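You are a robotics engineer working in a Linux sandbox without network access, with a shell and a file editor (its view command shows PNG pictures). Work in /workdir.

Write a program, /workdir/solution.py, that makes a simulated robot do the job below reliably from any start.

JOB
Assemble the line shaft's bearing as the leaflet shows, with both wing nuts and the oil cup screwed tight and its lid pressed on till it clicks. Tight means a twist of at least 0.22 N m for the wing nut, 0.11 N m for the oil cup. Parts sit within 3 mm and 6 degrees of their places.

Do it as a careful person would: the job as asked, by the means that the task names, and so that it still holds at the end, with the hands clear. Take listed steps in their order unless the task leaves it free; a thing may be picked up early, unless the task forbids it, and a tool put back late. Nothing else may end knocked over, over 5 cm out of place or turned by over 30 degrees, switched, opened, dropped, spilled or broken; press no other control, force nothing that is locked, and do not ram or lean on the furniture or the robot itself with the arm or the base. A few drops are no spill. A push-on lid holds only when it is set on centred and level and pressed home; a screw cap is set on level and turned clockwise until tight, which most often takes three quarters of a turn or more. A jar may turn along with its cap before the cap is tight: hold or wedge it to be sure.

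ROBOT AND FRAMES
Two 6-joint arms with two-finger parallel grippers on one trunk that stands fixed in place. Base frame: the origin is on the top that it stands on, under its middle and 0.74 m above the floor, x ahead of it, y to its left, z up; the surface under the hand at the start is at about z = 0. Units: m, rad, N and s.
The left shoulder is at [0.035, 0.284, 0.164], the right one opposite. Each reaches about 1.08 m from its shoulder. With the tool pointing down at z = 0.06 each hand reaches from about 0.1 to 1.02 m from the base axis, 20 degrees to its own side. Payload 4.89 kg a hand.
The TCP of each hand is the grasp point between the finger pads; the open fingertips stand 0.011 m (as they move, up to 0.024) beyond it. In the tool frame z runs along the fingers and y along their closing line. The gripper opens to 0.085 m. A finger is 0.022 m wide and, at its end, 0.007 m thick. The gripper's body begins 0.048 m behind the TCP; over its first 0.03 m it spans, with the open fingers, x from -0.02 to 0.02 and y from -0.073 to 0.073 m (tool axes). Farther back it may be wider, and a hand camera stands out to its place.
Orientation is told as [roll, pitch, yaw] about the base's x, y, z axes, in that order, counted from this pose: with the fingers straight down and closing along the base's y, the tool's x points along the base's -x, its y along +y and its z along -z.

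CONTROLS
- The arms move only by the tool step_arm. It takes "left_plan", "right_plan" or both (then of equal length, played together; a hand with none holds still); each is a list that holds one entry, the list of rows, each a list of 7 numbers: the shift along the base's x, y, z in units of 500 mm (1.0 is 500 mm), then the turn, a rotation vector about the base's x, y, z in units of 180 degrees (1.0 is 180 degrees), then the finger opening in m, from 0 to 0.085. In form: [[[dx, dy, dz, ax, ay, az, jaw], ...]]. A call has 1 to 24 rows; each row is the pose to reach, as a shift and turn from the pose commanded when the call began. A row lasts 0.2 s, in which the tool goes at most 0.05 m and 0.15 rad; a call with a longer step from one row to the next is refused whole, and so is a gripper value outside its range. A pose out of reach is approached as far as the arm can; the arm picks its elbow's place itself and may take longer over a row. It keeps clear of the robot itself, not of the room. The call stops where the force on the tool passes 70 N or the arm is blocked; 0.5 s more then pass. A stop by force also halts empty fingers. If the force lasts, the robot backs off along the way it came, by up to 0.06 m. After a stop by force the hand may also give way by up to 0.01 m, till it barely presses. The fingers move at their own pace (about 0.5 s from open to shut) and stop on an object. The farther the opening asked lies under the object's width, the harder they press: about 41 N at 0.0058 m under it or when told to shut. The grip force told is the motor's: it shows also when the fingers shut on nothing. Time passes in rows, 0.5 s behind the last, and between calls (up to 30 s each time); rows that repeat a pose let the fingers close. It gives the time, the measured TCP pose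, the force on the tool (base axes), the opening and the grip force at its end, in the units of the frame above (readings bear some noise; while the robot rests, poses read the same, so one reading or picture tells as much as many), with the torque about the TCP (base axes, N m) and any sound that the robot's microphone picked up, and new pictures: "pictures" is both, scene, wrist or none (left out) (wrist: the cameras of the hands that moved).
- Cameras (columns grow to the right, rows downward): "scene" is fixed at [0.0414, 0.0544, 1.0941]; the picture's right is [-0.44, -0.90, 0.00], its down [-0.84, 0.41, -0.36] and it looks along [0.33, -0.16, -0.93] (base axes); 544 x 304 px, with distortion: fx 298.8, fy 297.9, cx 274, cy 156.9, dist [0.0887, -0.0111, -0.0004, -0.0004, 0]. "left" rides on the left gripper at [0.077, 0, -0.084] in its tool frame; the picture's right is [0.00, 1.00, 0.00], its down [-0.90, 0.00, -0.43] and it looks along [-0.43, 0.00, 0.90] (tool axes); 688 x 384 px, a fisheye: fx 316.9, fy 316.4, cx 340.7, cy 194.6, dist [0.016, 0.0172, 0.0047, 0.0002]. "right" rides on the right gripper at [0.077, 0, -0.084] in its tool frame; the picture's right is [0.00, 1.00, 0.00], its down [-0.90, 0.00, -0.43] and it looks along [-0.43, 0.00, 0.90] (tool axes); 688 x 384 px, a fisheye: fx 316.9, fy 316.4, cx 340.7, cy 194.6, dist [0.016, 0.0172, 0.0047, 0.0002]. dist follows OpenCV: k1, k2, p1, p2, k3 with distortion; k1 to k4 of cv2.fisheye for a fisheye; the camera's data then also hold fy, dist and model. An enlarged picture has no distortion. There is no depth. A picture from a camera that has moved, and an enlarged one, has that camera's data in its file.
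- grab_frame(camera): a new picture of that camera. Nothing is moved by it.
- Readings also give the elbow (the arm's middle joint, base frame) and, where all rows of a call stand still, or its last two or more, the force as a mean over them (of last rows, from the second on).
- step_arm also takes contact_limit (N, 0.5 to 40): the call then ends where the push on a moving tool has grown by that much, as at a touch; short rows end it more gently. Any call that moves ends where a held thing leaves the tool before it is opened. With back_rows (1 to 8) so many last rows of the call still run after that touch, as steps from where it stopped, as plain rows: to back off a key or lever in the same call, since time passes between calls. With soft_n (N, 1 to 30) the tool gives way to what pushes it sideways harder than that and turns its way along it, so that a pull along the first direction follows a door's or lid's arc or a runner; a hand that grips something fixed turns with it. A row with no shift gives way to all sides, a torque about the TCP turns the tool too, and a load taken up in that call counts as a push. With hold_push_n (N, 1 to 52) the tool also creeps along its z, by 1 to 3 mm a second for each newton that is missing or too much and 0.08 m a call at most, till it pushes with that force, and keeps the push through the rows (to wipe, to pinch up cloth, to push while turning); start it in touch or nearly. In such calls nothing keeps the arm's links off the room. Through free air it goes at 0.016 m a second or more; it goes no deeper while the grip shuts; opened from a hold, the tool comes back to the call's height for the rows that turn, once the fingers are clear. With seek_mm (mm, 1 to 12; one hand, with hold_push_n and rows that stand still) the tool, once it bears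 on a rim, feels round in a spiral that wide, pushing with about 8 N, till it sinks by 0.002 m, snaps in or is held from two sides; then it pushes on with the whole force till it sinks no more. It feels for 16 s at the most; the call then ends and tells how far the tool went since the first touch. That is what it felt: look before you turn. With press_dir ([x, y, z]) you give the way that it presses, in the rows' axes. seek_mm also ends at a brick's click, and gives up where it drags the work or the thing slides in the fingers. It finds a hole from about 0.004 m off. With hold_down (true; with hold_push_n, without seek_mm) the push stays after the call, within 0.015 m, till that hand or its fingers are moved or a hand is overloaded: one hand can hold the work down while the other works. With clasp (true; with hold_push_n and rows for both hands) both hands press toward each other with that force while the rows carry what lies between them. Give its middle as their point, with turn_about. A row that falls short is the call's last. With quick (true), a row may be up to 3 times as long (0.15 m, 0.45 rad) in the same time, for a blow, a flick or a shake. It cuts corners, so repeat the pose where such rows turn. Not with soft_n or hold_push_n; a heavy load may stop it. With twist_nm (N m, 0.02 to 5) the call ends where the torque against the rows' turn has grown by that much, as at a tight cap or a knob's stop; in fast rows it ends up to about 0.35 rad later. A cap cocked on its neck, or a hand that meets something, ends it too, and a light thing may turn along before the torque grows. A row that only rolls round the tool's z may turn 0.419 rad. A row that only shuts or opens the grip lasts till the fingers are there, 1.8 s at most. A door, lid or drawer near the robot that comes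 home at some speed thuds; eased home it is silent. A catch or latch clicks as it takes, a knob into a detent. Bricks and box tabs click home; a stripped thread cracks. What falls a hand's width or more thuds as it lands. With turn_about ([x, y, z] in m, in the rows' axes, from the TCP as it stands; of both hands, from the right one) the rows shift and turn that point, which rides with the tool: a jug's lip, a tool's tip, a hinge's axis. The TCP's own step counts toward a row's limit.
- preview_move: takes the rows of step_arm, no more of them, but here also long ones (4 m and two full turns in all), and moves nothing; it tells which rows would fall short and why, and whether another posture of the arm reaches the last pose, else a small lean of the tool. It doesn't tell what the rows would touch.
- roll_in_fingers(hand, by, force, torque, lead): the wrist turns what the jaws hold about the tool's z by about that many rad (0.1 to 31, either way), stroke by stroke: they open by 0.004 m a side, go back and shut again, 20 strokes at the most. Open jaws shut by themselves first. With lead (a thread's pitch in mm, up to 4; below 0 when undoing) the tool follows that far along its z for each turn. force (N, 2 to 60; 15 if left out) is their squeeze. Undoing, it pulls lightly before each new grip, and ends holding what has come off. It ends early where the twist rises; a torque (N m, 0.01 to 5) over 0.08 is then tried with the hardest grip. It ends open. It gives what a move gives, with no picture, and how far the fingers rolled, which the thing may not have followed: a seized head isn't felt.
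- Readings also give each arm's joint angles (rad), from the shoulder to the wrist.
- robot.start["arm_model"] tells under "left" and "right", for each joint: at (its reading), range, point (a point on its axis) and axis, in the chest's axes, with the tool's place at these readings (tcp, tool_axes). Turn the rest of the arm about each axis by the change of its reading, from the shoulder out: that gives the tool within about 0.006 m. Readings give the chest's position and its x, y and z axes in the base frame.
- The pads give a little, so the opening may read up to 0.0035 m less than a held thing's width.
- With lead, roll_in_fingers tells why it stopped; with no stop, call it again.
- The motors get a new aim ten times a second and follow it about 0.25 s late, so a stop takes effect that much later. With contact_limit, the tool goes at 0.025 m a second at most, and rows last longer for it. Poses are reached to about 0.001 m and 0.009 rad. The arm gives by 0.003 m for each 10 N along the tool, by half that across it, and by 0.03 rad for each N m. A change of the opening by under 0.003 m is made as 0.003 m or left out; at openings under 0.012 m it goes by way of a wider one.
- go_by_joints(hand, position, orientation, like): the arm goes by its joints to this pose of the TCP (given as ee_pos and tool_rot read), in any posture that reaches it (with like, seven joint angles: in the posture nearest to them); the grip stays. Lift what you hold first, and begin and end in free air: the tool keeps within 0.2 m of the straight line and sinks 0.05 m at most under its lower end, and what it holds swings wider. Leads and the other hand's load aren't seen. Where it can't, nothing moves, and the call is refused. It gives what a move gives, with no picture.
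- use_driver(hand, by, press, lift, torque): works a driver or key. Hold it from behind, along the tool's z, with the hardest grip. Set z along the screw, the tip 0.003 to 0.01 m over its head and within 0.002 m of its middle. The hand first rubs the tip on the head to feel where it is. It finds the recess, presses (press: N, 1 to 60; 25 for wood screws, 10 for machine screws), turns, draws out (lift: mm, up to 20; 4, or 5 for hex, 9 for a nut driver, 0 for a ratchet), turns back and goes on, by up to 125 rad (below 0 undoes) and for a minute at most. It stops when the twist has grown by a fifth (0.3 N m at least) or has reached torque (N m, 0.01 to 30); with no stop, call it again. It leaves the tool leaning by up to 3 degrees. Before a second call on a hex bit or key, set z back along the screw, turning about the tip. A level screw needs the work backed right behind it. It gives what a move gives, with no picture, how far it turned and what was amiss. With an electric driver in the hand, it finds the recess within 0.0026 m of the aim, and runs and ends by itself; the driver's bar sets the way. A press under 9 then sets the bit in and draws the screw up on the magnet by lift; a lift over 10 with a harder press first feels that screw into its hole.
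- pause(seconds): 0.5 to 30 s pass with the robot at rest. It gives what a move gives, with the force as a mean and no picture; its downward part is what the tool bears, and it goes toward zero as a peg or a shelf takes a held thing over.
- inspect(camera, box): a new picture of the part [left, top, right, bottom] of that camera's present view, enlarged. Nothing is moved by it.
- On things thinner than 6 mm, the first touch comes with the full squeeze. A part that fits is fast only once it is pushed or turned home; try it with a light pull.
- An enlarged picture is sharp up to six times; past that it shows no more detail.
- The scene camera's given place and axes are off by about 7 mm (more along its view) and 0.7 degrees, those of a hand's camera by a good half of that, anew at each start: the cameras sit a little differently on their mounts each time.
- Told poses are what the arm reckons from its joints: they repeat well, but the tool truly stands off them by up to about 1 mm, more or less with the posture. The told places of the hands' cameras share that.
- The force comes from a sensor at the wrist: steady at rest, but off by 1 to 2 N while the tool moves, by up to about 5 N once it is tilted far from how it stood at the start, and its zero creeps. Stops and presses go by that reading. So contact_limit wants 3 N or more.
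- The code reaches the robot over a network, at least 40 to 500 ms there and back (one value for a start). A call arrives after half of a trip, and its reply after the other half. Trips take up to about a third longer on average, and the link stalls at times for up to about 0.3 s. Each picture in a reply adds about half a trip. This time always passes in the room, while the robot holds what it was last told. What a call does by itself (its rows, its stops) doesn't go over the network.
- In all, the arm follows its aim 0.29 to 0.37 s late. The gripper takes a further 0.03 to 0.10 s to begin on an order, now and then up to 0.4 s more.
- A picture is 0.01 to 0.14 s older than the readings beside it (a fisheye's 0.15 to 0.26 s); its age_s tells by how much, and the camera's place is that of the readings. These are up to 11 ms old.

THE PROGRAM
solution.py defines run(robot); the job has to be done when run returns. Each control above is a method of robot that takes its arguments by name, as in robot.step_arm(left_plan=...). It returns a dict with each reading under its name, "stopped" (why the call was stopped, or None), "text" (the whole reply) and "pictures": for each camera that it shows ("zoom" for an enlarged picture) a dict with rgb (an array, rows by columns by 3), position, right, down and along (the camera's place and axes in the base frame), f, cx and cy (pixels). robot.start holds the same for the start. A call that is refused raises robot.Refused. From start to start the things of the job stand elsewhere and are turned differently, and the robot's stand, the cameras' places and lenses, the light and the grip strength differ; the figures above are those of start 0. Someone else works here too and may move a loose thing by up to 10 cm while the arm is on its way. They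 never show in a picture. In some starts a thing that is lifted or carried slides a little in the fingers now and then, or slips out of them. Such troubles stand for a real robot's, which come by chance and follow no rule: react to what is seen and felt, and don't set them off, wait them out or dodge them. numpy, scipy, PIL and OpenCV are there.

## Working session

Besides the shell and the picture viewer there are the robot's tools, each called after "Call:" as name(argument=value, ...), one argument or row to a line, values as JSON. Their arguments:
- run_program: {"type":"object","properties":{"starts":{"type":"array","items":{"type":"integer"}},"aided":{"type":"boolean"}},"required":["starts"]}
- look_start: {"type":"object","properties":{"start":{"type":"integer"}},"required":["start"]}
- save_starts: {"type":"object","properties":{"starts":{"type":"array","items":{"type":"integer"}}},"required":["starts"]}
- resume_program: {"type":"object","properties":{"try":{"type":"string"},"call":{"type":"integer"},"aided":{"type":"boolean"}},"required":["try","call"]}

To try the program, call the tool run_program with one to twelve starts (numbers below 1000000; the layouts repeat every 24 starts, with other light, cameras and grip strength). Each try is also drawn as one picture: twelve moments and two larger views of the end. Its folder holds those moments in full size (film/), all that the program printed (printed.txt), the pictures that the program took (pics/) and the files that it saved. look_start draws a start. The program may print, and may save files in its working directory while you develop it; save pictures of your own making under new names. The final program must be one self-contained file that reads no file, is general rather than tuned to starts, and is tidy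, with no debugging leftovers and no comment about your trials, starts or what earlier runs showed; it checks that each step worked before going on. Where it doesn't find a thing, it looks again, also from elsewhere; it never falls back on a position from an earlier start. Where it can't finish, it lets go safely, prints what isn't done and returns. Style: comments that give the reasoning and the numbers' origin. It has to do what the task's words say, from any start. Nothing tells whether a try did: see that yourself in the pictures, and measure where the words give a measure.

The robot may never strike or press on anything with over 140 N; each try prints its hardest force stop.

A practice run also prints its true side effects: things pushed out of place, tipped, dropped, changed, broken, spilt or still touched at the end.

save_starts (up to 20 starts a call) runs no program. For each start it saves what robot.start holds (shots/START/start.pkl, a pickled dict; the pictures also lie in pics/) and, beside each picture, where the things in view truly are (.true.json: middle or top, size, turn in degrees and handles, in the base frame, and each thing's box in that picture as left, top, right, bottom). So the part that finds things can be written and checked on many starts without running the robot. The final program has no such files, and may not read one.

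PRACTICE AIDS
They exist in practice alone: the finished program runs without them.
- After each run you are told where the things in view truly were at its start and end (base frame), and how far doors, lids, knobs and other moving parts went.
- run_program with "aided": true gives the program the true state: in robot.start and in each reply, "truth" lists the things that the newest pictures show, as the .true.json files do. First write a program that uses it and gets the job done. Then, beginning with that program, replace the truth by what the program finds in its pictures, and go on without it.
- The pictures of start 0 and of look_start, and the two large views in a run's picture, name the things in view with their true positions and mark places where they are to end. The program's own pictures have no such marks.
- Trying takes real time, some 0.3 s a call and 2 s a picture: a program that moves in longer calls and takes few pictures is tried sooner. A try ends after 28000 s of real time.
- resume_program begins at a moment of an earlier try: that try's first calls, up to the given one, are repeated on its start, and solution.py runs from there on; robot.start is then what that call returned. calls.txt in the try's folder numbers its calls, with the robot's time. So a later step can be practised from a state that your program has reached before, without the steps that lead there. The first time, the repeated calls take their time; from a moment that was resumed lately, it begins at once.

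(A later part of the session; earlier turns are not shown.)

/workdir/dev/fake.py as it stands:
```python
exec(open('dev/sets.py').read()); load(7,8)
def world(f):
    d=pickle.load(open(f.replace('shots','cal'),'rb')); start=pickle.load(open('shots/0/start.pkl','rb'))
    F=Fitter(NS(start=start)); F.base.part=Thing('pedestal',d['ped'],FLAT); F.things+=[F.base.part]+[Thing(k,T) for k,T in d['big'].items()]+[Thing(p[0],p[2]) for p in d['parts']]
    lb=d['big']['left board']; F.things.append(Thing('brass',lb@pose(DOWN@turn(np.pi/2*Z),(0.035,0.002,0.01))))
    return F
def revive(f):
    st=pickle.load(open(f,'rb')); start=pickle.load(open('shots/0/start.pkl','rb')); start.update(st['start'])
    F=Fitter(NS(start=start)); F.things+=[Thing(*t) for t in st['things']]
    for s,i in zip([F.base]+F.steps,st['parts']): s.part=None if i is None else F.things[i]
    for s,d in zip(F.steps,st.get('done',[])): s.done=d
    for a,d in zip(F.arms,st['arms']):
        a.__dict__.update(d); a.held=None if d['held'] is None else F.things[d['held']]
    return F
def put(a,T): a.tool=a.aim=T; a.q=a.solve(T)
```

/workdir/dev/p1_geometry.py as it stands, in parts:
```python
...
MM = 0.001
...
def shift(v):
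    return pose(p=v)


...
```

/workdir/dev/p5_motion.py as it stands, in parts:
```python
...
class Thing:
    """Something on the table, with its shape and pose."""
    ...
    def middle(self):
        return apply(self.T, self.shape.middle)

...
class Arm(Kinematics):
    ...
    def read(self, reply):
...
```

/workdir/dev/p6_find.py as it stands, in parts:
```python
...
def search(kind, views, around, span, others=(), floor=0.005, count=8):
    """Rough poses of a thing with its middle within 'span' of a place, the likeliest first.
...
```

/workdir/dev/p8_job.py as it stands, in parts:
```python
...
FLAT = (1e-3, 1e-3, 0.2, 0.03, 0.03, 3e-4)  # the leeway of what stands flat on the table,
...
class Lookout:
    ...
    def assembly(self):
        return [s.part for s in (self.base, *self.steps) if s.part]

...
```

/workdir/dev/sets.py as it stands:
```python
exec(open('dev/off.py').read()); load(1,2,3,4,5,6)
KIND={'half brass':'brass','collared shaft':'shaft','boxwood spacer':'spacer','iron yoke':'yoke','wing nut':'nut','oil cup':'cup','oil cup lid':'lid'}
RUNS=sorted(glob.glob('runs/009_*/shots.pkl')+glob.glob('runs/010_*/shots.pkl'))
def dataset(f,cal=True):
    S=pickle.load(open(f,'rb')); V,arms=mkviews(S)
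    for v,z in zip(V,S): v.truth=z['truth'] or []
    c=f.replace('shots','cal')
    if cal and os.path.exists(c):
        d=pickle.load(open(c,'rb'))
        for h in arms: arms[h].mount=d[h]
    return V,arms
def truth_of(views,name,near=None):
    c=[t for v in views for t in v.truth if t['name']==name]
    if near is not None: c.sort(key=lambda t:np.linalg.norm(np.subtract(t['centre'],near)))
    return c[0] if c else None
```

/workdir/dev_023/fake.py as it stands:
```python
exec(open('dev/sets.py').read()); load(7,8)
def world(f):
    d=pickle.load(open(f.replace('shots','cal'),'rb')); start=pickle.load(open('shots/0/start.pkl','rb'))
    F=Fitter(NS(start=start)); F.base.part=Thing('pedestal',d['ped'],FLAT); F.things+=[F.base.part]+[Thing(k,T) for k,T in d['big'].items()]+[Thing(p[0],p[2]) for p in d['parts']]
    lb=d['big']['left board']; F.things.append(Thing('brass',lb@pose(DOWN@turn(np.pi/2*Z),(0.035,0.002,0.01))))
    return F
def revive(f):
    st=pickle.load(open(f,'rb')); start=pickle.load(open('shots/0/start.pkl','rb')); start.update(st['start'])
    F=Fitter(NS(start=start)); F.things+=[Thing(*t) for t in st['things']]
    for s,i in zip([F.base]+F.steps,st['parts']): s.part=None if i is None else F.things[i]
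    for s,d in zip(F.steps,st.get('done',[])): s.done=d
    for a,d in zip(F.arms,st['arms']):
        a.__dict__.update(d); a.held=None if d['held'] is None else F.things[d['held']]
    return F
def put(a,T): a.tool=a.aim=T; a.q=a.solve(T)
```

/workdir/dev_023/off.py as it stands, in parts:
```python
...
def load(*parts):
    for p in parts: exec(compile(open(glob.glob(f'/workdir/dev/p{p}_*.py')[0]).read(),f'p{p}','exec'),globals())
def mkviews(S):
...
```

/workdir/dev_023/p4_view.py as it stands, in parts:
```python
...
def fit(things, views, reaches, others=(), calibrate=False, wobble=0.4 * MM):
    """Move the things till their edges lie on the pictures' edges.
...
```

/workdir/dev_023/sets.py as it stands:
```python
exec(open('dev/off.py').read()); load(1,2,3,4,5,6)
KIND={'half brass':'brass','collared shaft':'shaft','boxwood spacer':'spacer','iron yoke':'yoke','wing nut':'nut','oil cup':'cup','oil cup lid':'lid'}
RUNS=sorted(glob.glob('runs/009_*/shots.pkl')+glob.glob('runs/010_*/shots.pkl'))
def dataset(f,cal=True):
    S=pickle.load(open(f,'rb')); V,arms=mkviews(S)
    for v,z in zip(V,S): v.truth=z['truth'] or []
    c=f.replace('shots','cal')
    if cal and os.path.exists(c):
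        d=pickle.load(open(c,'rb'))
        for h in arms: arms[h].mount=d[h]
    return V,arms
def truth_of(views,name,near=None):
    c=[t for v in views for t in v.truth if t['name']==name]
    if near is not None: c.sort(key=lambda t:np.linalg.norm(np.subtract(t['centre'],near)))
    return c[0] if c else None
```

```bash
cd /workdir; for s in 100 107 108 112 118; do echo "== $s"; grep '^#' runs/024_start$s/log.txt | grep -v "found\|checkpoint" | cut -c1-150 > tmp/n$s.txt; done; cat tmp/n107.txt | sed -n '1,400p' | grep -v confirm | cut -c1-140
```

```text
== 100
== 107
== 108
== 112
== 118
#    ==== lower half brass
#    examine brass 0.77 [0.2452 0.2587 0.019 ] 11.0 true-est [-0.2  0.3 -0. ] tilt 11 yaw 80.0
#    plan ('left', 2.6, 0.052, 0.003, None)
#    gauge 0.72 0.71 [0.7, 63.7, 57.9]
#    gauge 0.77 0.77 [0.9, 24.5, 8.0]
#    gauge 0.77 0.78 [0.8, 25.0, 6.8]
#    lower 0.1 [0.4, 0.1, 9.0] [-0.3  1.2  1.9]
#    inspect 0.73 0.8 [0.4, 0.1, 8.4] true-est [-0.8 -0.1 -0.4] tilt 0 yaw 151.0
#    ==== shaft
#    examine shaft 0.63 [0.3772 0.1196 0.0295] 90.0 true-est [-0.2  0.4 -0.5] tilt 2 yaw -89.0
#    plan ('left', 1.21, 0.025, 0.006, None)
#    gauge 0.67 0.6 [0.9, 56.3, 3.9]
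#    gauge 0.66 0.64 [0.2, 22.0, 4.8]
#    lower -0.9 [0.5, 3.6, 7.2] [-0.8  1.  -4. ]
#    inspect 0.71 0.75 [0.0, 0.0, 11.6] true-est [-1.3  0.2 -0.1] tilt 2 yaw -30.0
#    ==== upper half brass
#    examine brass 0.8 [0.3715 0.1839 0.0231] 180.0 true-est [-0.5  0.1 -0.1] tilt 180 yaw 91.0
#    plan ('left', 2.04, 0.038, 0.003, None)
#    gauge 0.75 0.64 [1.1, 39.9, 12.4]
#    gauge 0.75 0.63 [0.7, 21.9, 9.1]
#    lower 0.6 [0.6, 0.6, 5.7] [ 0.1 -0.2 -2.5]
#    inspect 0.78 0.76 [0.6, 0.0, 18.5] true-est [-1.4 -0.3 -0.4] tilt 179 yaw 151.0
#    ==== first spacer
#    examine spacer 0.79 [0.3768 0.3109 0.0074] 0.0 true-est [-0.8  0.1 -1.4] tilt 0 yaw 7.0
#    plan ('left', 0.94, 0.026, 0.006, None)
#    gauge 0.72 0.59 [0.9, 47.2, 9.8]
#    gauge 0.72 0.6 [0.3, 40.0, 7.5]
#    lower -0.6 [1.2, -0.6, 2.2] [-0.7  1.2  3.3]
#    inspect 0.79 0.74 [0.6, 0.5, 13.1] true-est [-0.7 -0.2 -1.5] tilt 0 yaw 26.0
#    ==== second spacer
#    examine spacer 0.46 [ 0.1716 -0.2322  0.1217] 71.0 true-est [110.4  96.2 -49.7] tilt 0 yaw 26.0
# second spacer: the spacer is not where it was
#    examine spacer 0.8 [0.2381 0.1051 0.0169] 1.0 true-est [-0.1 -0.1 -0.9] tilt 0 yaw 22.0
#    plan ('left', 0.94, 0.026, 0.006, None)
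#    gauge 0.66 0.66 [0.8, 47.8, 22.7]
#    gauge 0.68 0.67 [0.2, 39.5, 17.5]
#    gauge 0.7 0.66 [0.6, 40.1, 4.8]
#    lower -0.1 [0.6, -0.1, 4.8] [ 0.2  0.5 -0.5]
#    inspect 0.8 0.72 [1.0, 1.0, 7.9] true-est [-1.1 -1.2 -1.7] tilt 0 yaw -134.0
#    ==== yoke
#    examine yoke 0.74 [ 0.3159 -0.4269  0.0287] 0.0 true-est [ 0.1 -0.1  1.3] tilt 0 yaw -72.0
#    plan ('right', 0.41, 0.027, 0.006, None)
#    gauge 0.71 0.6 [2.1, 38.0, 17.6]
#    gauge 0.69 0.61 [0.6, 28.3, 16.4]
#    lower -0.2 [0.6, -0.2, 5.7] [-0.4 -0.3 -2.3]
#    inspect 0.79 0.72 [0.8, -0.3, 4.1] true-est [-0.  -0.2  0.5] tilt 0 yaw 151.0
#    ==== first wing nut
#    examine nut 0.82 [ 0.4168 -0.2496  0.0068] 112.0 true-est [ 0.2 -0.4  0.2] tilt 112 yaw -124.0
#    plan None
# first wing nut: the nut lay where it could not be taken for mounting
#    examine nut 0.79 [ 0.4395 -0.2198  0.0069] 112.0 true-est [ 0.5 -0.2  0.1] tilt 112 yaw -123.0
#    plan ('right', 1.76, 0.044, 0.003, (0.018, array([ 0.44, -0.21,  0.14])))
#    gauge 0.72 None None
#    gauge 0.74 None None
#    gauge 0.63 0.65 [2.5, 24.3, 42.2]
#    gauge 0.63 0.63 [0.7, 16.6, 14.0]
#    lower 0.4 [0.9, 9.7, 5.9] [ 0.5  0.4 -0.8]
#    tighten 0.77
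#    inspect 0.69 0.72 [0.2, -0.1, 19.1] true-est [-0.5  0.3 -0.5] tilt 0 yaw 43.0
#    ==== second wing nut
#    examine nut 0.77 [ 0.2177 -0.3172  0.0099] 129.0 true-est [0.3 0.2 0.1] tilt 129 yaw -61.0
#    plan None
# second wing nut: the nut lay where it could not be taken for mounting
#    examine nut 0.82 [ 0.4428 -0.2207  0.0069] 112.0 true-est [ 0.2 -0.3  0.1] tilt 112 yaw -110.0
#    plan ('right', 1.91, 0.044, 0.003, (0.018, array([ 0.44, -0.21,  0.13])))
#    gauge 0.73 None None
#    gauge 0.75 None None
#    gauge 0.76 0.67 [1.0, 29.1, 87.1]
#    gauge 0.65 0.67 [0.2, 15.4, 15.2]
#    lower 0.1 [0.3, 9.4, 6.4] [-0.2  0.2 -0.8]
#    tighten 0.55
#    inspect 0.74 0.72 [0.3, -0.2, 18.8] true-est [-0.8 -0.3 -0.6] tilt 0 yaw -161.0
#    ==== oil cup
#    examine cup 0.8 [ 0.3661 -0.2289  0.0139] 58.0 true-est [-0.1 -0.1  0.1] tilt 58 yaw -55.0
#    plan ('right', 2.48, 0.03, 0.003, (0.03, array([ 0.45, -0.21,  0.13])))
#    gauge 0.81 None None
#    gauge 0.79 None None
#    gauge 0.73 0.81 [1.1, 18.2, 2.8]
#    gauge 0.77 0.81 [0.6, 9.6, 5.7]
#    lower -0.7 [0.3, 3.5, 4.7] [0.5 0.4 0.4]
#    tighten 0.25
#    inspect 0.78 0.85 [0.3, -0.0, 2.0] true-est [-1.1 -0.3 -0.3] tilt 0 yaw -8.0
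#    ==== lid
#    examine lid 0.85 [ 0.2193 -0.3763  0.0136] 11.0 true-est [ 0.7 -0.7 -0.6] tilt 11 yaw 146.0
#    plan None
# lid: the fingers met something on the way to the lid
#    examine lid 0.85 [ 0.2194 -0.3766  0.0134] 11.0 true-est [ 0.6 -0.4 -0.4] tilt 11 yaw 146.0
#    plan None
# lid: the lid lay where it could not be taken for mounting
#    examine lid 0.86 [ 0.3615 -0.2203  0.0115] 1.0 true-est [ 0.5 -0.7  0.5] tilt 0 yaw 148.0
#    plan ('right', 0.64, 0.014, 0.006, None)
# lid: the lid has slipped out
#    examine lid 0.87 [ 0.2634 -0.1225  0.105 ] 0.0 true-est [188.6 126.5 -94. ] tilt 127 yaw 41.0
# lid: the lid is not where it was
#    examine lid 0.62 [0.4533 0.0031 0.0101] 126.0 true-est [-1.3  0.9  0.9] tilt 127 yaw 41.0
#    plan ('left', 0.17, 0.032, 0.006, (0.014, array([ 0.44, -0.19,  0.13])))
#    gauge 0.73 None None
#    gauge 0.72 None None
#    gauge 0.64 0.77 [1.1, 19.3, 10.9]
#    gauge 0.69 0.72 [0.4, 10.7, 13.1]
#    lower -1.4 [0.2, 1.8, 2.7] [-0.6  0.2  0.3]
#    inspect 0.81 0.85 [0.4, -0.3, 11.4] true-est [ 0.  -0.4  0.4] tilt 0 yaw 103.0
# UNDONE []
# real 2471 sim 2324.1 pictures 189
```

```bash
cd /workdir; grep -n "^#" runs/024_start107/log.txt | grep -v "gauge\|lower\|inspect\|examine\|plan" | cut -c1-130 | awk '{ if ($0 ~ /confirm/) {printf "%s:%s ", $3, $NF} else print "\n" $0 }' | grep -v "^$" | head -120
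```

```text
pedestal:0.71 pedestal:0.73 pedestal:0.72 pedestal:0.74 pedestal:0.77 pedestal:0.73 
56:#    found leaflet [ 0.59  -0.066  0.133] 0.82 no truth
57:#    found left board [0.336 0.182 0.015] 0.63 no truth
58:#    found right board [ 0.332 -0.382  0.01 ] 0.83 no truth
59:#    found yoke [ 0.316 -0.428  0.028] 0.66 true-est [-0.3  0.6  1.9] tilt 0 yaw -72.0
60:#    found lid [ 0.219 -0.377  0.012] 0.67 true-est [ 1.  -0.   0.9] tilt 11 yaw 146.0
61:#    found spacer [0.377 0.311 0.008] 0.67 true-est [-1.1  0.1 -1.8] tilt 0 yaw 7.0
62:#    found brass [0.372 0.185 0.02 ] 0.52 true-est [-1.  -0.8  3. ] tilt 180 yaw 91.0
63:#    found nut [ 0.416 -0.251  0.008] 0.58 true-est [ 0.8  0.8 -0.5] tilt 112 yaw -124.0
64:#    found shaft [0.378 0.12  0.027] 0.46 true-est [-0.7  0.4  1.5] tilt 2 yaw -89.0
65:#    found cup [ 0.367 -0.231  0.012] 0.56 true-est [-0.7  1.5  1.7] tilt 58 yaw -55.0
66:#    found nut [ 0.218 -0.318  0.009] 0.56 true-est [-0.1  0.5  0.8] tilt 129 yaw -61.0
67:#    found brass [0.245 0.26  0.019] 0.42 true-est [ 0.1 -0.6 -0.2] tilt 11 yaw 80.0
68:#    found spacer [ 0.172 -0.232  0.122] 0.46 true-est [  66.4  337.2 -105.7] tilt 0 yaw 22.0
69:# checkpoint survey1 at call 48, t 104, real 245
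brass:0.67 
120:# checkpoint 0 at call 90, t 219, real 328
121:#    ==== shaft
pedestal:0.71 leaflet:0.77 shaft:0.67 
170:# checkpoint 1 at call 129, t 297, real 394
171:#    ==== upper half brass
pedestal:0.7 leaflet:0.81 brass:0.79 
220:# checkpoint 2 at call 168, t 369, real 453
221:#    ==== first spacer
pedestal:0.7 leaflet:0.78 spacer:0.82 
270:# checkpoint 3 at call 207, t 445, real 517
271:#    ==== second spacer
pedestal:0.71 leaflet:0.82 
285:# second spacer: the spacer is not where it was
pedestal:0.7 pedestal:0.69 pedestal:0.71 pedestal:0.73 pedestal:0.75 pedestal:0.72 
336:#    found leaflet [ 0.591 -0.068  0.133] 0.82 no truth
337:#    found left board [0.336 0.181 0.015] 0.71 no truth
338:#    found right board [ 0.332 -0.382  0.01 ] 0.83 no truth
339:#    found yoke [ 0.316 -0.427  0.027] 0.68 true-est [-0.1  0.4  2.9] tilt 0 yaw -72.0
340:#    found spacer [0.238 0.105 0.016] 0.72 true-est [ 0.1  0.1 -0.2] tilt 0 yaw 22.0
341:#    found lid [ 0.219 -0.377  0.012] 0.66 true-est [ 1.  -0.1  1.3] tilt 11 yaw 146.0
342:#    found nut [ 0.417 -0.251  0.006] 0.61 true-est [0.5 0.9 0.7] tilt 112 yaw -124.0
343:#    found cup [ 0.367 -0.23   0.012] 0.56 true-est [-0.7  1.   2. ] tilt 58 yaw -55.0
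344:#    found nut [ 0.218 -0.318  0.008] 0.55 true-est [-0.2  0.8  2.1] tilt 129 yaw -61.0
345:# checkpoint survey2 at call 261, t 557, real 680
spacer:0.84 
396:# checkpoint 4 at call 303, t 670, real 785
397:#    ==== yoke
pedestal:0.73 leaflet:0.82 yoke:0.77 
450:# checkpoint 5 at call 346, t 766, real 869
451:#    ==== first wing nut
pedestal:0.73 leaflet:0.82 nut:0.8 
480:# first wing nut: the nut lay where it could not be taken for mounting
pedestal:0.71 leaflet:0.82 nut:0.8 
553:# checkpoint started6 at call 431, t 930, real 1040
678:#    tighten 0.77
688:# checkpoint 6 at call 563, t 1203, real 1312
689:#    ==== second wing nut
pedestal:0.7 leaflet:0.82 nut:0.78 
719:# second wing nut: the nut lay where it could not be taken for mounting
pedestal:0.71 leaflet:0.82 nut:0.79 
789:# checkpoint started7 at call 646, t 1370, real 1496
914:#    tighten 0.55
924:# checkpoint 7 at call 778, t 1641, real 1760
925:#    ==== oil cup
pedestal:0.7 leaflet:0.83 cup:0.85 
997:# checkpoint started8 at call 839, t 1759, real 1913
1057:#    tighten 0.25
1067:# checkpoint 8 at call 906, t 1895, real 2089
1068:#    ==== lid
pedestal:0.72 leaflet:0.81 lid:0.92 
1093:# lid: the fingers met something on the way to the lid
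pedestal:0.71 leaflet:0.82 lid:0.88 
1126:# lid: the lid lay where it could not be taken for mounting
pedestal:0.69 leaflet:0.82 lid:0.91 
1153:# lid: the lid has slipped out
pedestal:0.7 leaflet:0.83 
1166:# lid: the lid is not where it was
1181:#    found leaflet [ 0.591 -0.068  0.133] 0.82 no truth
1182:#    found left board [0.336 0.181 0.015] 0.9 no truth
1183:#    found right board [ 0.333 -0.382  0.01 ] 0.96 no truth
1184:# checkpoint survey3 at call 996, t 2090, real 2243
1185:# lid: the pedestal is not found
pedestal:0.7 pedestal:0.74 pedestal:0.72 pedestal:0.74 pedestal:0.79 pedestal:0.74 
1237:#    found leaflet [ 0.59  -0.067  0.133] 0.83 no truth
1238:#    found left board [0.336 0.182 0.014] 0.74 no truth
1239:#    found right board [ 0.332 -0.382  0.01 ] 0.87 no truth
1240:#    found lid [0.455 0.004 0.005] 0.57 true-est [-2.7  0.2  6.4] tilt 127 yaw 41.0
1241:# checkpoint survey4 at call 1041, t 2190, real 2333
lid:0.71 
1317:# checkpoint 9 at call 1107, t 2320, real 2463
1319:# UNDONE []
1320:# real 2471 sim 2324.1 pictures 189
```

```bash
cd /workdir; sed -n '1078,1094p;1128,1184p' runs/024_start107/log.txt | cut -c1-230; cat tmp/pics.py
```

```text
914 t1916.0 step_arm right_plan=9 | [ 0.302  -0.3283  0.1007] F[1.5 0.6 1.1] M[-0.06  0.04 -0.02] w0.0848 g0.2 ['head pan, tilt: [-0.185, 1.155]']
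915 t1917.7 pause seconds=1.0 | [0.3303 0.4999 0.3299] F[ 0.8 -0.9 -0.5] M[0.14 0.1  0.  ] w0.0853 g0.0 | [ 0.302  -0.3281  0.1008] F[1.7 0.7 1.3] M[-0.07  0.06 -0.02] w0.0848 g0.0 ['head pan, tilt: [-0.185, 1.155]']
916 inspect right
#    examine lid 0.85 [ 0.2193 -0.3763  0.0136] 11.0 true-est [ 0.7 -0.7 -0.6] tilt 11 yaw 146.0
#    plan None
917 t1926.8 step_arm right_plan=8 | [ 0.2335 -0.3617  0.0904] F[ 0.7 -0.3  0.9] M[ 0.05  0.07 -0.02] w0.0848 g0.1 ['head pan, tilt: [-0.185, 1.155]']
918 t1928.6 pause seconds=1.0 | [0.3303 0.4999 0.3299] F[ 0.9 -0.6 -0.5] M[0.11 0.11 0.  ] w0.0853 g0.1 | [ 0.2334 -0.3616  0.0902] F[ 0.6 -0.2  0.8] M[ 0.02  0.05 -0.01] w0.0848 g0.1 ['head pan, tilt: [-0.185, 1.155]']
919 inspect right
#    confirm lid 0.92
920 t1930.7 step_arm right_plan=2 | [ 0.2334 -0.3616  0.0901] F[0.6 0.1 1. ] M[-0.01  0.05  0.  ] w0.026 g0.0 ['head pan, tilt: [-0.185, 1.155]']
921 t1932.1 step_arm right_plan=3 | [ 0.2284 -0.3661  0.0662] F[ 0.8 -0.2  0.9] M[ 0.03  0.08 -0.02] w0.026 g0.0 ['head pan, tilt: [-0.185, 1.155]']
922 t1933.4 step_arm right_plan=2 | [ 0.2284 -0.3661  0.0663] F[ 0.6 -0.4  0.7] M[ 0.04  0.05 -0.02] w0.026 g0.0 ['head pan, tilt: [-0.185, 1.155]']
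923 t1936.0 step_arm right_plan=9 contact_limit=6 | [ 0.2252 -0.3702  0.0445] F[ 0.9 -0.4  1. ] M[ 0.05  0.09 -0.03] w0.026 g0.0 ["right hand out of reach, approached as far as the arm can: row 9 (row 9: the arm would meet the rob
924 t1937.3 step_arm right_plan=2 contact_limit=6 | [ 0.2252 -0.3702  0.0445] F[ 1.1 -0.5  0.7] M[ 0.05  0.14 -0.04] w0.026 g0.0 ["right hand out of reach, approached as far as the arm can: row 2 (row 2: the arm would meet the rob
925 t1939.4 step_arm right_plan=6 | [ 0.234  -0.3608  0.093 ] F[ 0.4 -0.4  1. ] M[ 0.05  0.01 -0.03] w0.026 g0.0 ['head pan, tilt: [-0.185, 1.155]']
# lid: the fingers met something on the way to the lid
926 t1942.5 step_arm right_plan=11 | [ 0.4202 -0.1051  0.3858] F[-0.7  0.4  0.6] M[-0.09 -0.13  0.  ] w0.0848 g0.1 ['head pan, tilt: [-0.185, 1.155]']
954 t2008.2 step_arm right_plan=1 | [ 0.4209 -0.1056  0.3855] F[-0.2  0.   0.3] M[-0.02 -0.05 -0.01] w0.0853 g0.0 ['head pan, tilt: [-0.185, 1.155]']
955 t2010.0 pause seconds=1.0 | [0.3303 0.4999 0.3299] F[ 0.5 -0.4 -0.4] M[0.08 0.06 0.01] w0.0853 g0.1 | [ 0.421  -0.1057  0.3853] F[-0.4 -0.5  0.5] M[ 0.03 -0.09 -0.02] w0.0853 g0.2 ['head pan, tilt: [-0.185, 1.155]']
956 inspect right
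#    confirm pedestal 0.69
#    confirm leaflet corners 0.82
957 t2013.5 step_arm right_plan=11 | [ 0.4305 -0.192   0.1201] F[ 1.1 -0.3  2. ] M[ 0.08  0.02 -0.05] w0.0853 g0.0 ['head pan, tilt: [-0.185, 1.155]']
958 t2015.3 pause seconds=1.0 | [0.3303 0.4998 0.3299] F[ 0.2 -0.7 -0.5] M[0.13 0.02 0.01] w0.0853 g0.0 | [ 0.4304 -0.1918  0.1203] F[ 0.9 -0.4  1.3] M[ 0.06  0.03 -0.05] w0.0853 g0.1 ['head pan, tilt: [-0.185, 1.155]']
959 inspect right
960 t2018.4 step_arm right_plan=9 | [ 0.4561 -0.2193  0.103 ] F[-0.1  1.9  1.8] M[-0.27 -0.22  0.16] w0.0853 g0.1 ['head pan, tilt: [-0.185, 1.155]']
961 t2020.2 pause seconds=1.0 | [0.3303 0.4998 0.3299] F[ 0.4 -0.6 -0.6] M[0.11 0.04 0.01] w0.0853 g0.1 | [ 0.456  -0.2194  0.1029] F[0.2 1.9 1.8] M[-0.27 -0.19  0.17] w0.0853 g0.1 ['head pan, tilt: [-0.185, 1.155]']
962 inspect right
#    examine lid 0.86 [ 0.3615 -0.2203  0.0115] 1.0 true-est [ 0.5 -0.7  0.5] tilt 0 yaw 148.0
#    plan ('right', 0.64, 0.014, 0.006, None)
963 t2028.2 step_arm right_plan=18 | [ 0.3624 -0.2208  0.0865] F[-0.4  0.1  0.2] M[-0.02 -0.07  0.01] w0.0853 g0.0 ['head pan, tilt: [-0.185, 1.155]']
964 t2030.0 pause seconds=1.0 | [0.3303 0.4998 0.3299] F[ 0.4 -0.7 -0.5] M[0.12 0.04 0.01] w0.0853 g0.1 | [ 0.3623 -0.2208  0.0863] F[0.  0.2 0.5] M[-0.04 -0.01  0.01] w0.0853 g0.0 ['head pan, tilt: [-0.185, 1.155]']
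965 inspect right
#    confirm lid 0.91
966 t2032.1 step_arm right_plan=2 | [ 0.3624 -0.2208  0.0864] F[ 0.  -0.2  0.2] M[ 0.02 -0.01  0.01] w0.0265 g0.0 ['head pan, tilt: [-0.185, 1.155]']
967 t2033.6 step_arm right_plan=3 | [ 0.3618 -0.2207  0.0617] F[ 0.2 -0.3  0.5] M[0.02 0.03 0.03] w0.0265 g0.0 ['head pan, tilt: [-0.185, 1.155]']
968 t2034.8 step_arm right_plan=2 | [ 0.3618 -0.2207  0.0618] F[-0.3 -0.6  0.7] M[ 0.06 -0.06  0.03] w0.0265 g0.1 ['head pan, tilt: [-0.185, 1.155]']
969 t2037.5 step_arm right_plan=9 contact_limit=6 | [ 0.3618 -0.2205  0.0369] F[-0.1 -0.2  0.5] M[ 0.02 -0.03  0.03] w0.0265 g0.0 ['head pan, tilt: [-0.185, 1.155]']
970 t2039.0 step_arm right_plan=2 | [ 0.3618 -0.2204  0.037 ] F[-0.3  0.1  0.4] M[-0.02 -0.07  0.03] w0.0137 g28.9 ['head pan, tilt: [-0.185, 1.155]']
971 t2040.2 pause seconds=0.5 | [0.3303 0.4998 0.3299] F[ 0.6 -0.4 -0.6] M[0.08 0.07 0.01] w0.0853 g0.1 | [ 0.3618 -0.2204  0.037 ] F[-0.4 -0.3  0.3] M[ 0.02 -0.07  0.02] w0.0137 g29.0 ['head pan, tilt: [-0.185, 1.155]']
972 t2042.7 step_arm right_plan=8 contact_limit=14 | [ 0.3614 -0.2207  0.0769] F[-0.1 -0.3 -0.1] M[ 0.02 -0.02  0.01] w0.0137 g28.2 ['head pan, tilt: [-0.185, 1.155]']
973 t2047.0 step_arm right_plan=19 | [ 0.2634 -0.1223  0.21  ] F[-0.5 -0.4  0.8] M[ 0.05 -0.08  0.01] w0.0 g23.4 ['head pan, tilt: [-0.185, 1.155]', 'stopped in row 16 (right hand): the held thing left the tool; the commanded pose
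# lid: the lid has slipped out
974 t2049.4 step_arm right_plan=7 | [ 0.4207 -0.1049  0.3854] F[-0.5  0.3  0.3] M[-0.08 -0.1   0.  ] w0.0848 g0.1 ['head pan, tilt: [-0.185, 1.155]']
975 t2051.2 pause seconds=1.0 | [0.3303 0.4999 0.3299] F[ 0.7 -0.7 -0.5] M[0.13 0.08 0.  ] w0.0853 g0.1 | [ 0.4208 -0.1049  0.3858] F[-0.5  0.2  0.5] M[-0.07 -0.1   0.  ] w0.0848 g0.1 ['head pan, tilt: [-0.185, 1.155]']
976 inspect right
#    confirm pedestal 0.7
#    confirm leaflet corners 0.83
977 t2054.1 step_arm right_plan=8 | [ 0.3461 -0.1069  0.2055] F[1.1 0.1 1.2] M[ 0.    0.01 -0.01] w0.0848 g0.0 ['head pan, tilt: [-0.185, 1.155]']
978 t2055.9 pause seconds=1.0 | [0.3303 0.4999 0.3299] F[ 0.5 -0.7 -0.8] M[0.12 0.06 0.01] w0.0853 g0.1 | [ 0.3461 -0.107   0.2053] F[0.7 0.4 1.2] M[-0.06 -0.03  0.01] w0.0848 g0.0 ['head pan, tilt: [-0.185, 1.155]']
979 inspect right
980 t2058.2 step_arm right_plan=5 | [ 0.2849 -0.0619  0.2197] F[ 2.2 -1.3  0.5] M[ 0.16  0.27 -0.15] w0.0848 g0.0 ['head pan, tilt: [-0.185, 1.155]']
981 t2060.0 pause seconds=1.0 | [0.3303 0.4999 0.3299] F[ 0.2 -0.4 -0.7] M[0.08 0.02 0.02] w0.0853 g0.0 | [ 0.2849 -0.062   0.2196] F[ 1.8 -1.5  0.3] M[ 0.18  0.22 -0.13] w0.0848 g0.1 ['head pan, tilt: [-0.185, 1.155]']
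982 inspect right
#    examine lid 0.87 [ 0.2634 -0.1225  0.105 ] 0.0 true-est [188.6 126.5 -94. ] tilt 127 yaw 41.0
# lid: the lid is not where it was
983 t2065.2 step_arm right_plan=13 | [ 0.33   -0.4998  0.3293] F[-0.1 -0.6  0. ] M[ 0.06 -0.01  0.  ] w0.0848 g0.0 ['head pan, tilt: [-0.185, 1.155]']
984 t2066.9 step_arm left_plan=4 | [0.2941 0.3514 0.3129] F[ 0.3  1.  -0.2] M[-0.12  0.04  0.09] w0.0853 g0.1 ['head pan, tilt: [-0.185, 1.155]']
985 t2068.6 pause seconds=1.0 | [0.2941 0.3514 0.3124] F[ 1.1  0.7 -0.6] M[-0.07  0.18  0.07] w0.0853 g0.1 | [ 0.33   -0.4998  0.3294] F[-0.2 -0.7  0.4] M[ 0.09 -0.03  0.  ] w0.0848 g0.1 ['head pan, tilt: [-0.185, 1.155]']
986 inspect left
987 t2072.3 step_arm left_plan=12 | [0.3578 0.2254 0.3115] F[-2.   0.5 -1.9] M[ 0.05 -0.21 -0.12] w0.0853 g0.0 ['head pan, tilt: [-0.185, 1.155]']
988 t2074.1 pause seconds=1.0 | [0.3579 0.2254 0.3114] F[-1.7  0.3 -2.1] M[ 0.1  -0.19 -0.1 ] w0.0853 g0.0 | [ 0.3301 -0.4997  0.3294] F[-0.3 -0.5  0.5] M[ 0.06 -0.05  0.01] w0.0848 g0.1 ['head pan, tilt: [-0.185, 1.155]']
989 inspect left
990 t2076.8 step_arm left_plan=7 | [ 0.2835 -0.0212  0.3114] F[-1.3 -0.1 -1.4] M[ 0.09 -0.21 -0.09] w0.0853 g0.1 ['head pan, tilt: [-0.185, 1.155]']
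991 t2078.6 pause seconds=1.0 | [ 0.2837 -0.0209  0.3115] F[-0.9  0.2 -1.4] M[ 0.06 -0.17 -0.07] w0.0853 g0.0 | [ 0.3301 -0.4997  0.3294] F[-0.5 -0.3  0.3] M[ 0.02 -0.07  0.01] w0.0848 g0.1 ['head pan, tilt: [-0.185, 1.155]']
992 inspect left
993 t2084.7 step_arm left_plan=24 | [0.2738 0.061  0.3203] F[-0.7 -0.4 -1.5] M[ 0.09 -0.1   0.  ] w0.0853 g0.1 ['head pan, tilt: [-0.185, 1.155]']
994 t2088.2 step_arm left_plan=13 | [0.2601 0.0869 0.326 ] F[ 0.9  0.2 -1.3] M[-0.03  0.14  0.  ] w0.0853 g0.0 ['head pan, tilt: [-0.185, 1.155]']
995 t2089.9 pause seconds=1.0 | [0.26   0.0868 0.326 ] F[ 0.8  0.4 -0.8] M[-0.04  0.11  0.01] w0.0853 g0.0 | [ 0.3301 -0.4997  0.3294] F[-0.5 -0.5  0.4] M[ 0.05 -0.08  0.01] w0.0848 g0.0 ['head pan, tilt: [-0.185, 1.155]']
996 inspect left
#    found leaflet [ 0.591 -0.068  0.133] 0.82 no truth
#    found left board [0.336 0.181 0.015] 0.9 no truth
#    found right board [ 0.333 -0.382  0.01 ] 0.96 no truth
# checkpoint survey3 at call 996, t 2090, real 2243
exec(open('dev/fake.py').read())
# pics.py run first last [cols size]: the program's pictures with what it believed drawn in
S=pickle.load(open(f'runs/{sys.argv[1]}/shots.pkl','rb')); S=[z for z in S if int(sys.argv[2])<=z['n']<=int(sys.argv[3])]
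V,arms=mkviews(S); size=int(sys.argv[5]) if len(sys.argv)>5 else 420; ims=[]
for v,z in zip(V,S):
    im=cv2.resize(np.uint8(255*(v.rgb[:,:,::-1]/255.)**0.7),(size,size),interpolation=cv2.INTER_AREA)
    cv2.putText(im,f"{z['n']} {z['hand']}",(4,16),0,0.55,(0,255,255),2); ims.append(im)
sheet(ims,int(sys.argv[4]) if len(sys.argv)>4 else 3)
```

```bash
cd /workdir; sed -n '1092p;1152p' runs/024_start107/log.txt | cut -c150-700; grep -n "out of reach" runs/024_*/log.txt | cut -c1-60; python tmp/pics.py 024_start107 976 996 4 400
```

```text
'stopped in row 16 (right hand): the held thing left the tool; the commanded pose is now the measured one']
runs/024_start107/log.txt:1090:923 t1936.0 step_arm right_pl
runs/024_start107/log.txt:1091:924 t1937.3 step_arm right_pl
runs/024_start107/log.txt:1118:945 t1981.8 step_arm right_pl
runs/024_start107/log.txt:1119:946 t1982.8 step_arm right_pl
```

View /workdir/tmp/v.png

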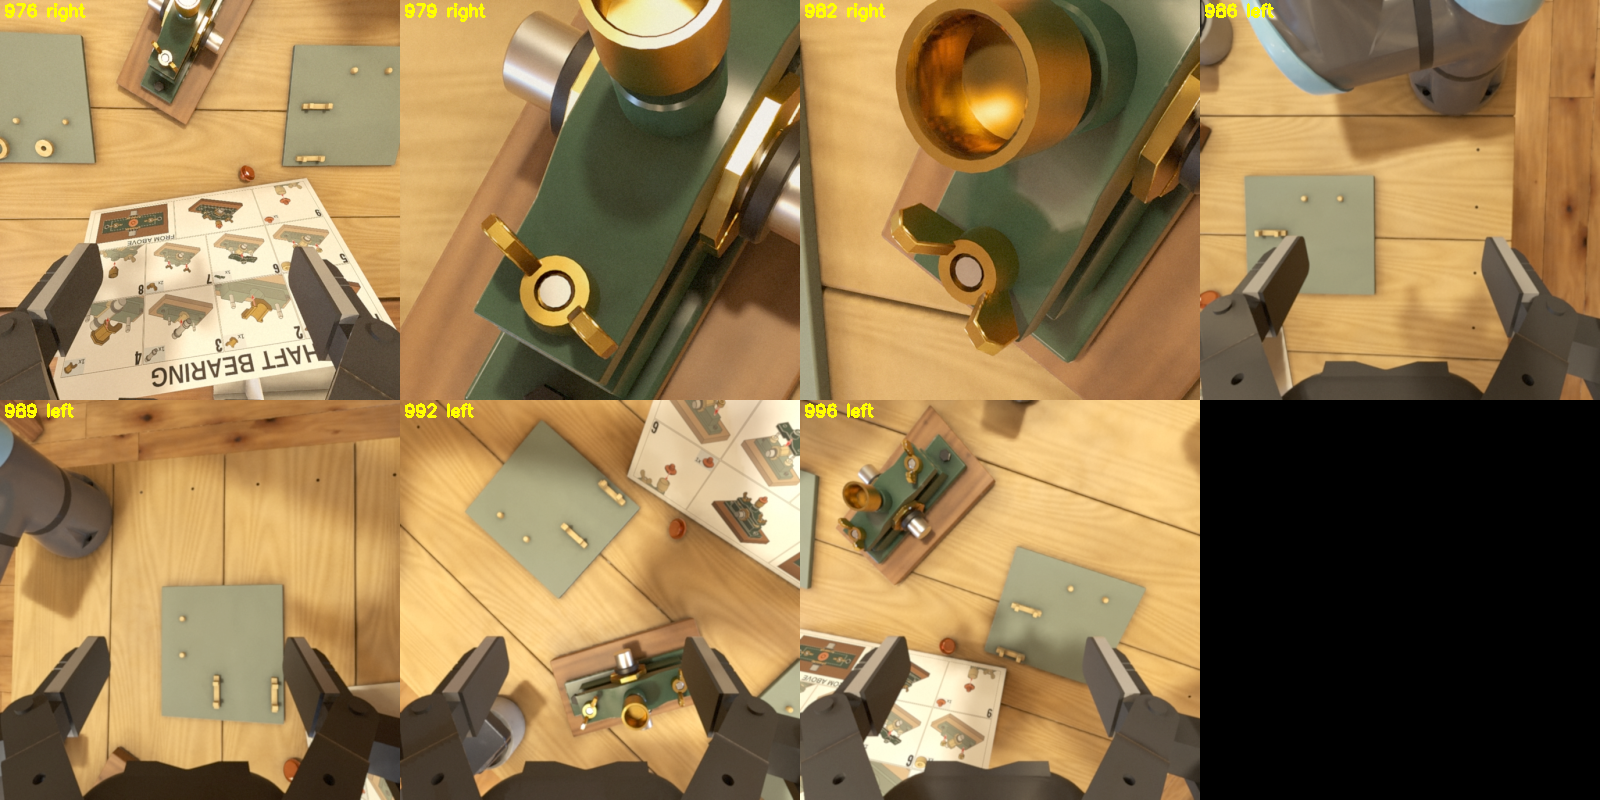

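```bash
cd /workdir; sed -n '1108,1126p' runs/024_start107/log.txt | sed "s/'head pan, tilt: [^']*'//" | cut -c1-330; cat > tmp/b.py <<'E'
exec(open('dev/fake.py').read())
S=[z for z in pickle.load(open('runs/024_start107/shots.pkl','rb')) if 986<=z['n']<=996]
F=revive('runs/024_start107/cp_survey3.pkl'); V,arms=mkviews(S)
for h,a in zip(('left','right'),F.arms): arms[h].mount=a.mount
for T in [F.base.part.T]+search('pedestal',V[-2:],np.array((0.3,0)),0.22,floor=0,count=4):
  for others in ((),F.assembly()[1:]):
    t=Thing('pedestal',shift(-T[2,3]*Z)@T,FLAT)
    fit([t],V[-2:],np.array([20, 16, 12, 10, 8, 6, 4, 3, 3]) * MM,others,wobble=3*MM); print(len(others),t.match.round(2),t.middle.round(3),t.shown)
E
python tmp/b.py
```

```text
936 t1967.7 step_arm right_plan=12 | [ 0.2301 -0.3755  0.092 ] F[0.6 0.3 1. ] M[-0.06  0.03  0.03] w0.0848 g0.1 []
937 t1969.5 pause seconds=1.0 | [0.3303 0.4998 0.3299] F[ 0.5 -0.6 -0.6] M[0.1  0.07 0.01] w0.0853 g0.2 | [ 0.2301 -0.3755  0.0921] F[0.3 0.2 0.8] M[-0.04  0.    0.02] w0.0848 g0.0 []
938 inspect right
#    confirm lid 0.88
939 t1971.6 step_arm right_plan=2 | [ 0.2301 -0.3755  0.092 ] F[0.3 0.3 1.1] M[-0.06 -0.01  0.02] w0.0265 g0.1 []
940 t1973.1 step_arm right_plan=3 | [ 0.2234 -0.3756  0.0681] F[ 0.7 -0.1  1.1] M[-0.01  0.04  0.02] w0.0265 g0.1 []
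941 t1974.3 step_arm right_plan=2 | [ 0.2235 -0.3755  0.0681] F[0.  0.1 1.4] M[-0.04 -0.07  0.01] w0.0265 g0.0 []
942 t1977.0 step_arm right_plan=9 contact_limit=6 | [ 0.2176 -0.3752  0.044 ] F[0. 0. 1.] M[-0.01 -0.05  0.01] w0.0265 g0.1 []
943 t1978.5 step_arm right_plan=2 | [ 0.2176 -0.3752  0.044 ] F[0.1 0.3 0.9] M[-0.1  -0.02  0.03] w0.0141 g29.0 []
944 t1979.7 pause seconds=0.5 | [0.3303 0.4998 0.3299] F[ 0.8 -0.5 -0.7] M[0.1  0.09 0.01] w0.0853 g0.1 | [ 0.2176 -0.3752  0.044 ] F[-0.5  0.1  1.4] M[-0.03 -0.12  0.02] w0.0137 g28.9 []
945 t1981.8 step_arm right_plan=9 contact_limit=14 | [ 0.2178 -0.3752  0.0652] F[ 0.   0.3 -0.2] M[-0.07 -0.04  0.01] w0.0137 g28.9 ["right hand out of reach, approached as far as the arm can: row 6 (row 6: the arm would meet the robot's body; short by 0.006 m and 0.0 rad)", ]
946 t1982.8 step_arm right_plan=4 contact_limit=14 | [ 0.2177 -0.3752  0.0651] F[-0.1  0.4 -0.2] M[-0.08 -0.05  0.  ] w0.0137 g28.5 ["right hand out of reach, approached as far as the arm can: row 1 (row 1: the arm would meet the robot's body; short by 0.005 m and 0.0 rad)", ]
947 t1988.2 step_arm right_plan=21 | [ 0.2873 -0.3306  0.105 ] F[-0.4  0.6  0.3] M[-0.12 -0.11  0.02] w0.0137 g28.7 []
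948 t1993.3 step_arm right_plan=21 | [ 0.35   -0.2406  0.1156] F[0.  0.4 0.6] M[-0.06 -0.05  0.  ] w0.0137 g29.1 []
949 t1994.9 step_arm right_plan=4 | [ 0.3584 -0.2191  0.0741] F[0.1 0.  1.2] M[-0.04 -0.06  0.  ] w0.0137 g28.7 []
950 t1998.1 step_arm right_plan=11 contact_limit=5 | [ 0.3586 -0.2185  0.0442] F[0.3 0.  1.5] M[-0.03 -0.07  0.01] w0.0137 g29.4 [, "stopped in row 11 (right hand): the force on the tool changed by as much as was asked; the commanded pose now lies on the row's line, as far along as the tool got"]
951 t1999.6 step_arm right_plan=2 | [ 0.3585 -0.2185  0.0441] F[-0.8  0.3  1. ] M[-0.07 -0.17  0.01] w0.0265 g0.0 []
952 t2001.5 step_arm right_plan=5 | [ 0.3708 -0.2189  0.0924] F[0.2 0.4 0.5] M[-0.09 -0.01  0.  ] w0.0265 g0.1 []
# lid: the lid lay where it could not be taken for mounting
0 0.5 [ 0.229 -0.107  0.05 ] 1.8530884808013357
9 0.71 [ 0.229 -0.107  0.05 ] 1.199678645296199
0 0.22 [ 0.243 -0.09   0.05 ] 1.9214046822742477
9 0.2 [ 0.243 -0.09   0.05 ] 1.33652917131178
0 0.16 [ 0.237 -0.083  0.05 ] 1.893687707641196
9 0.15 [ 0.234 -0.084  0.05 ] 1.3645618570467146
0 0.18 [ 0.226 -0.131  0.05 ] 1.779264214046823
9 0.17 [ 0.224 -0.129  0.05 ] 1.1491551926334536
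0 0.3 [ 0.152 -0.131  0.05 ] 1.3260239357786623
9 0.3 [ 0.152 -0.131  0.05 ] 0.9742092118752728
```

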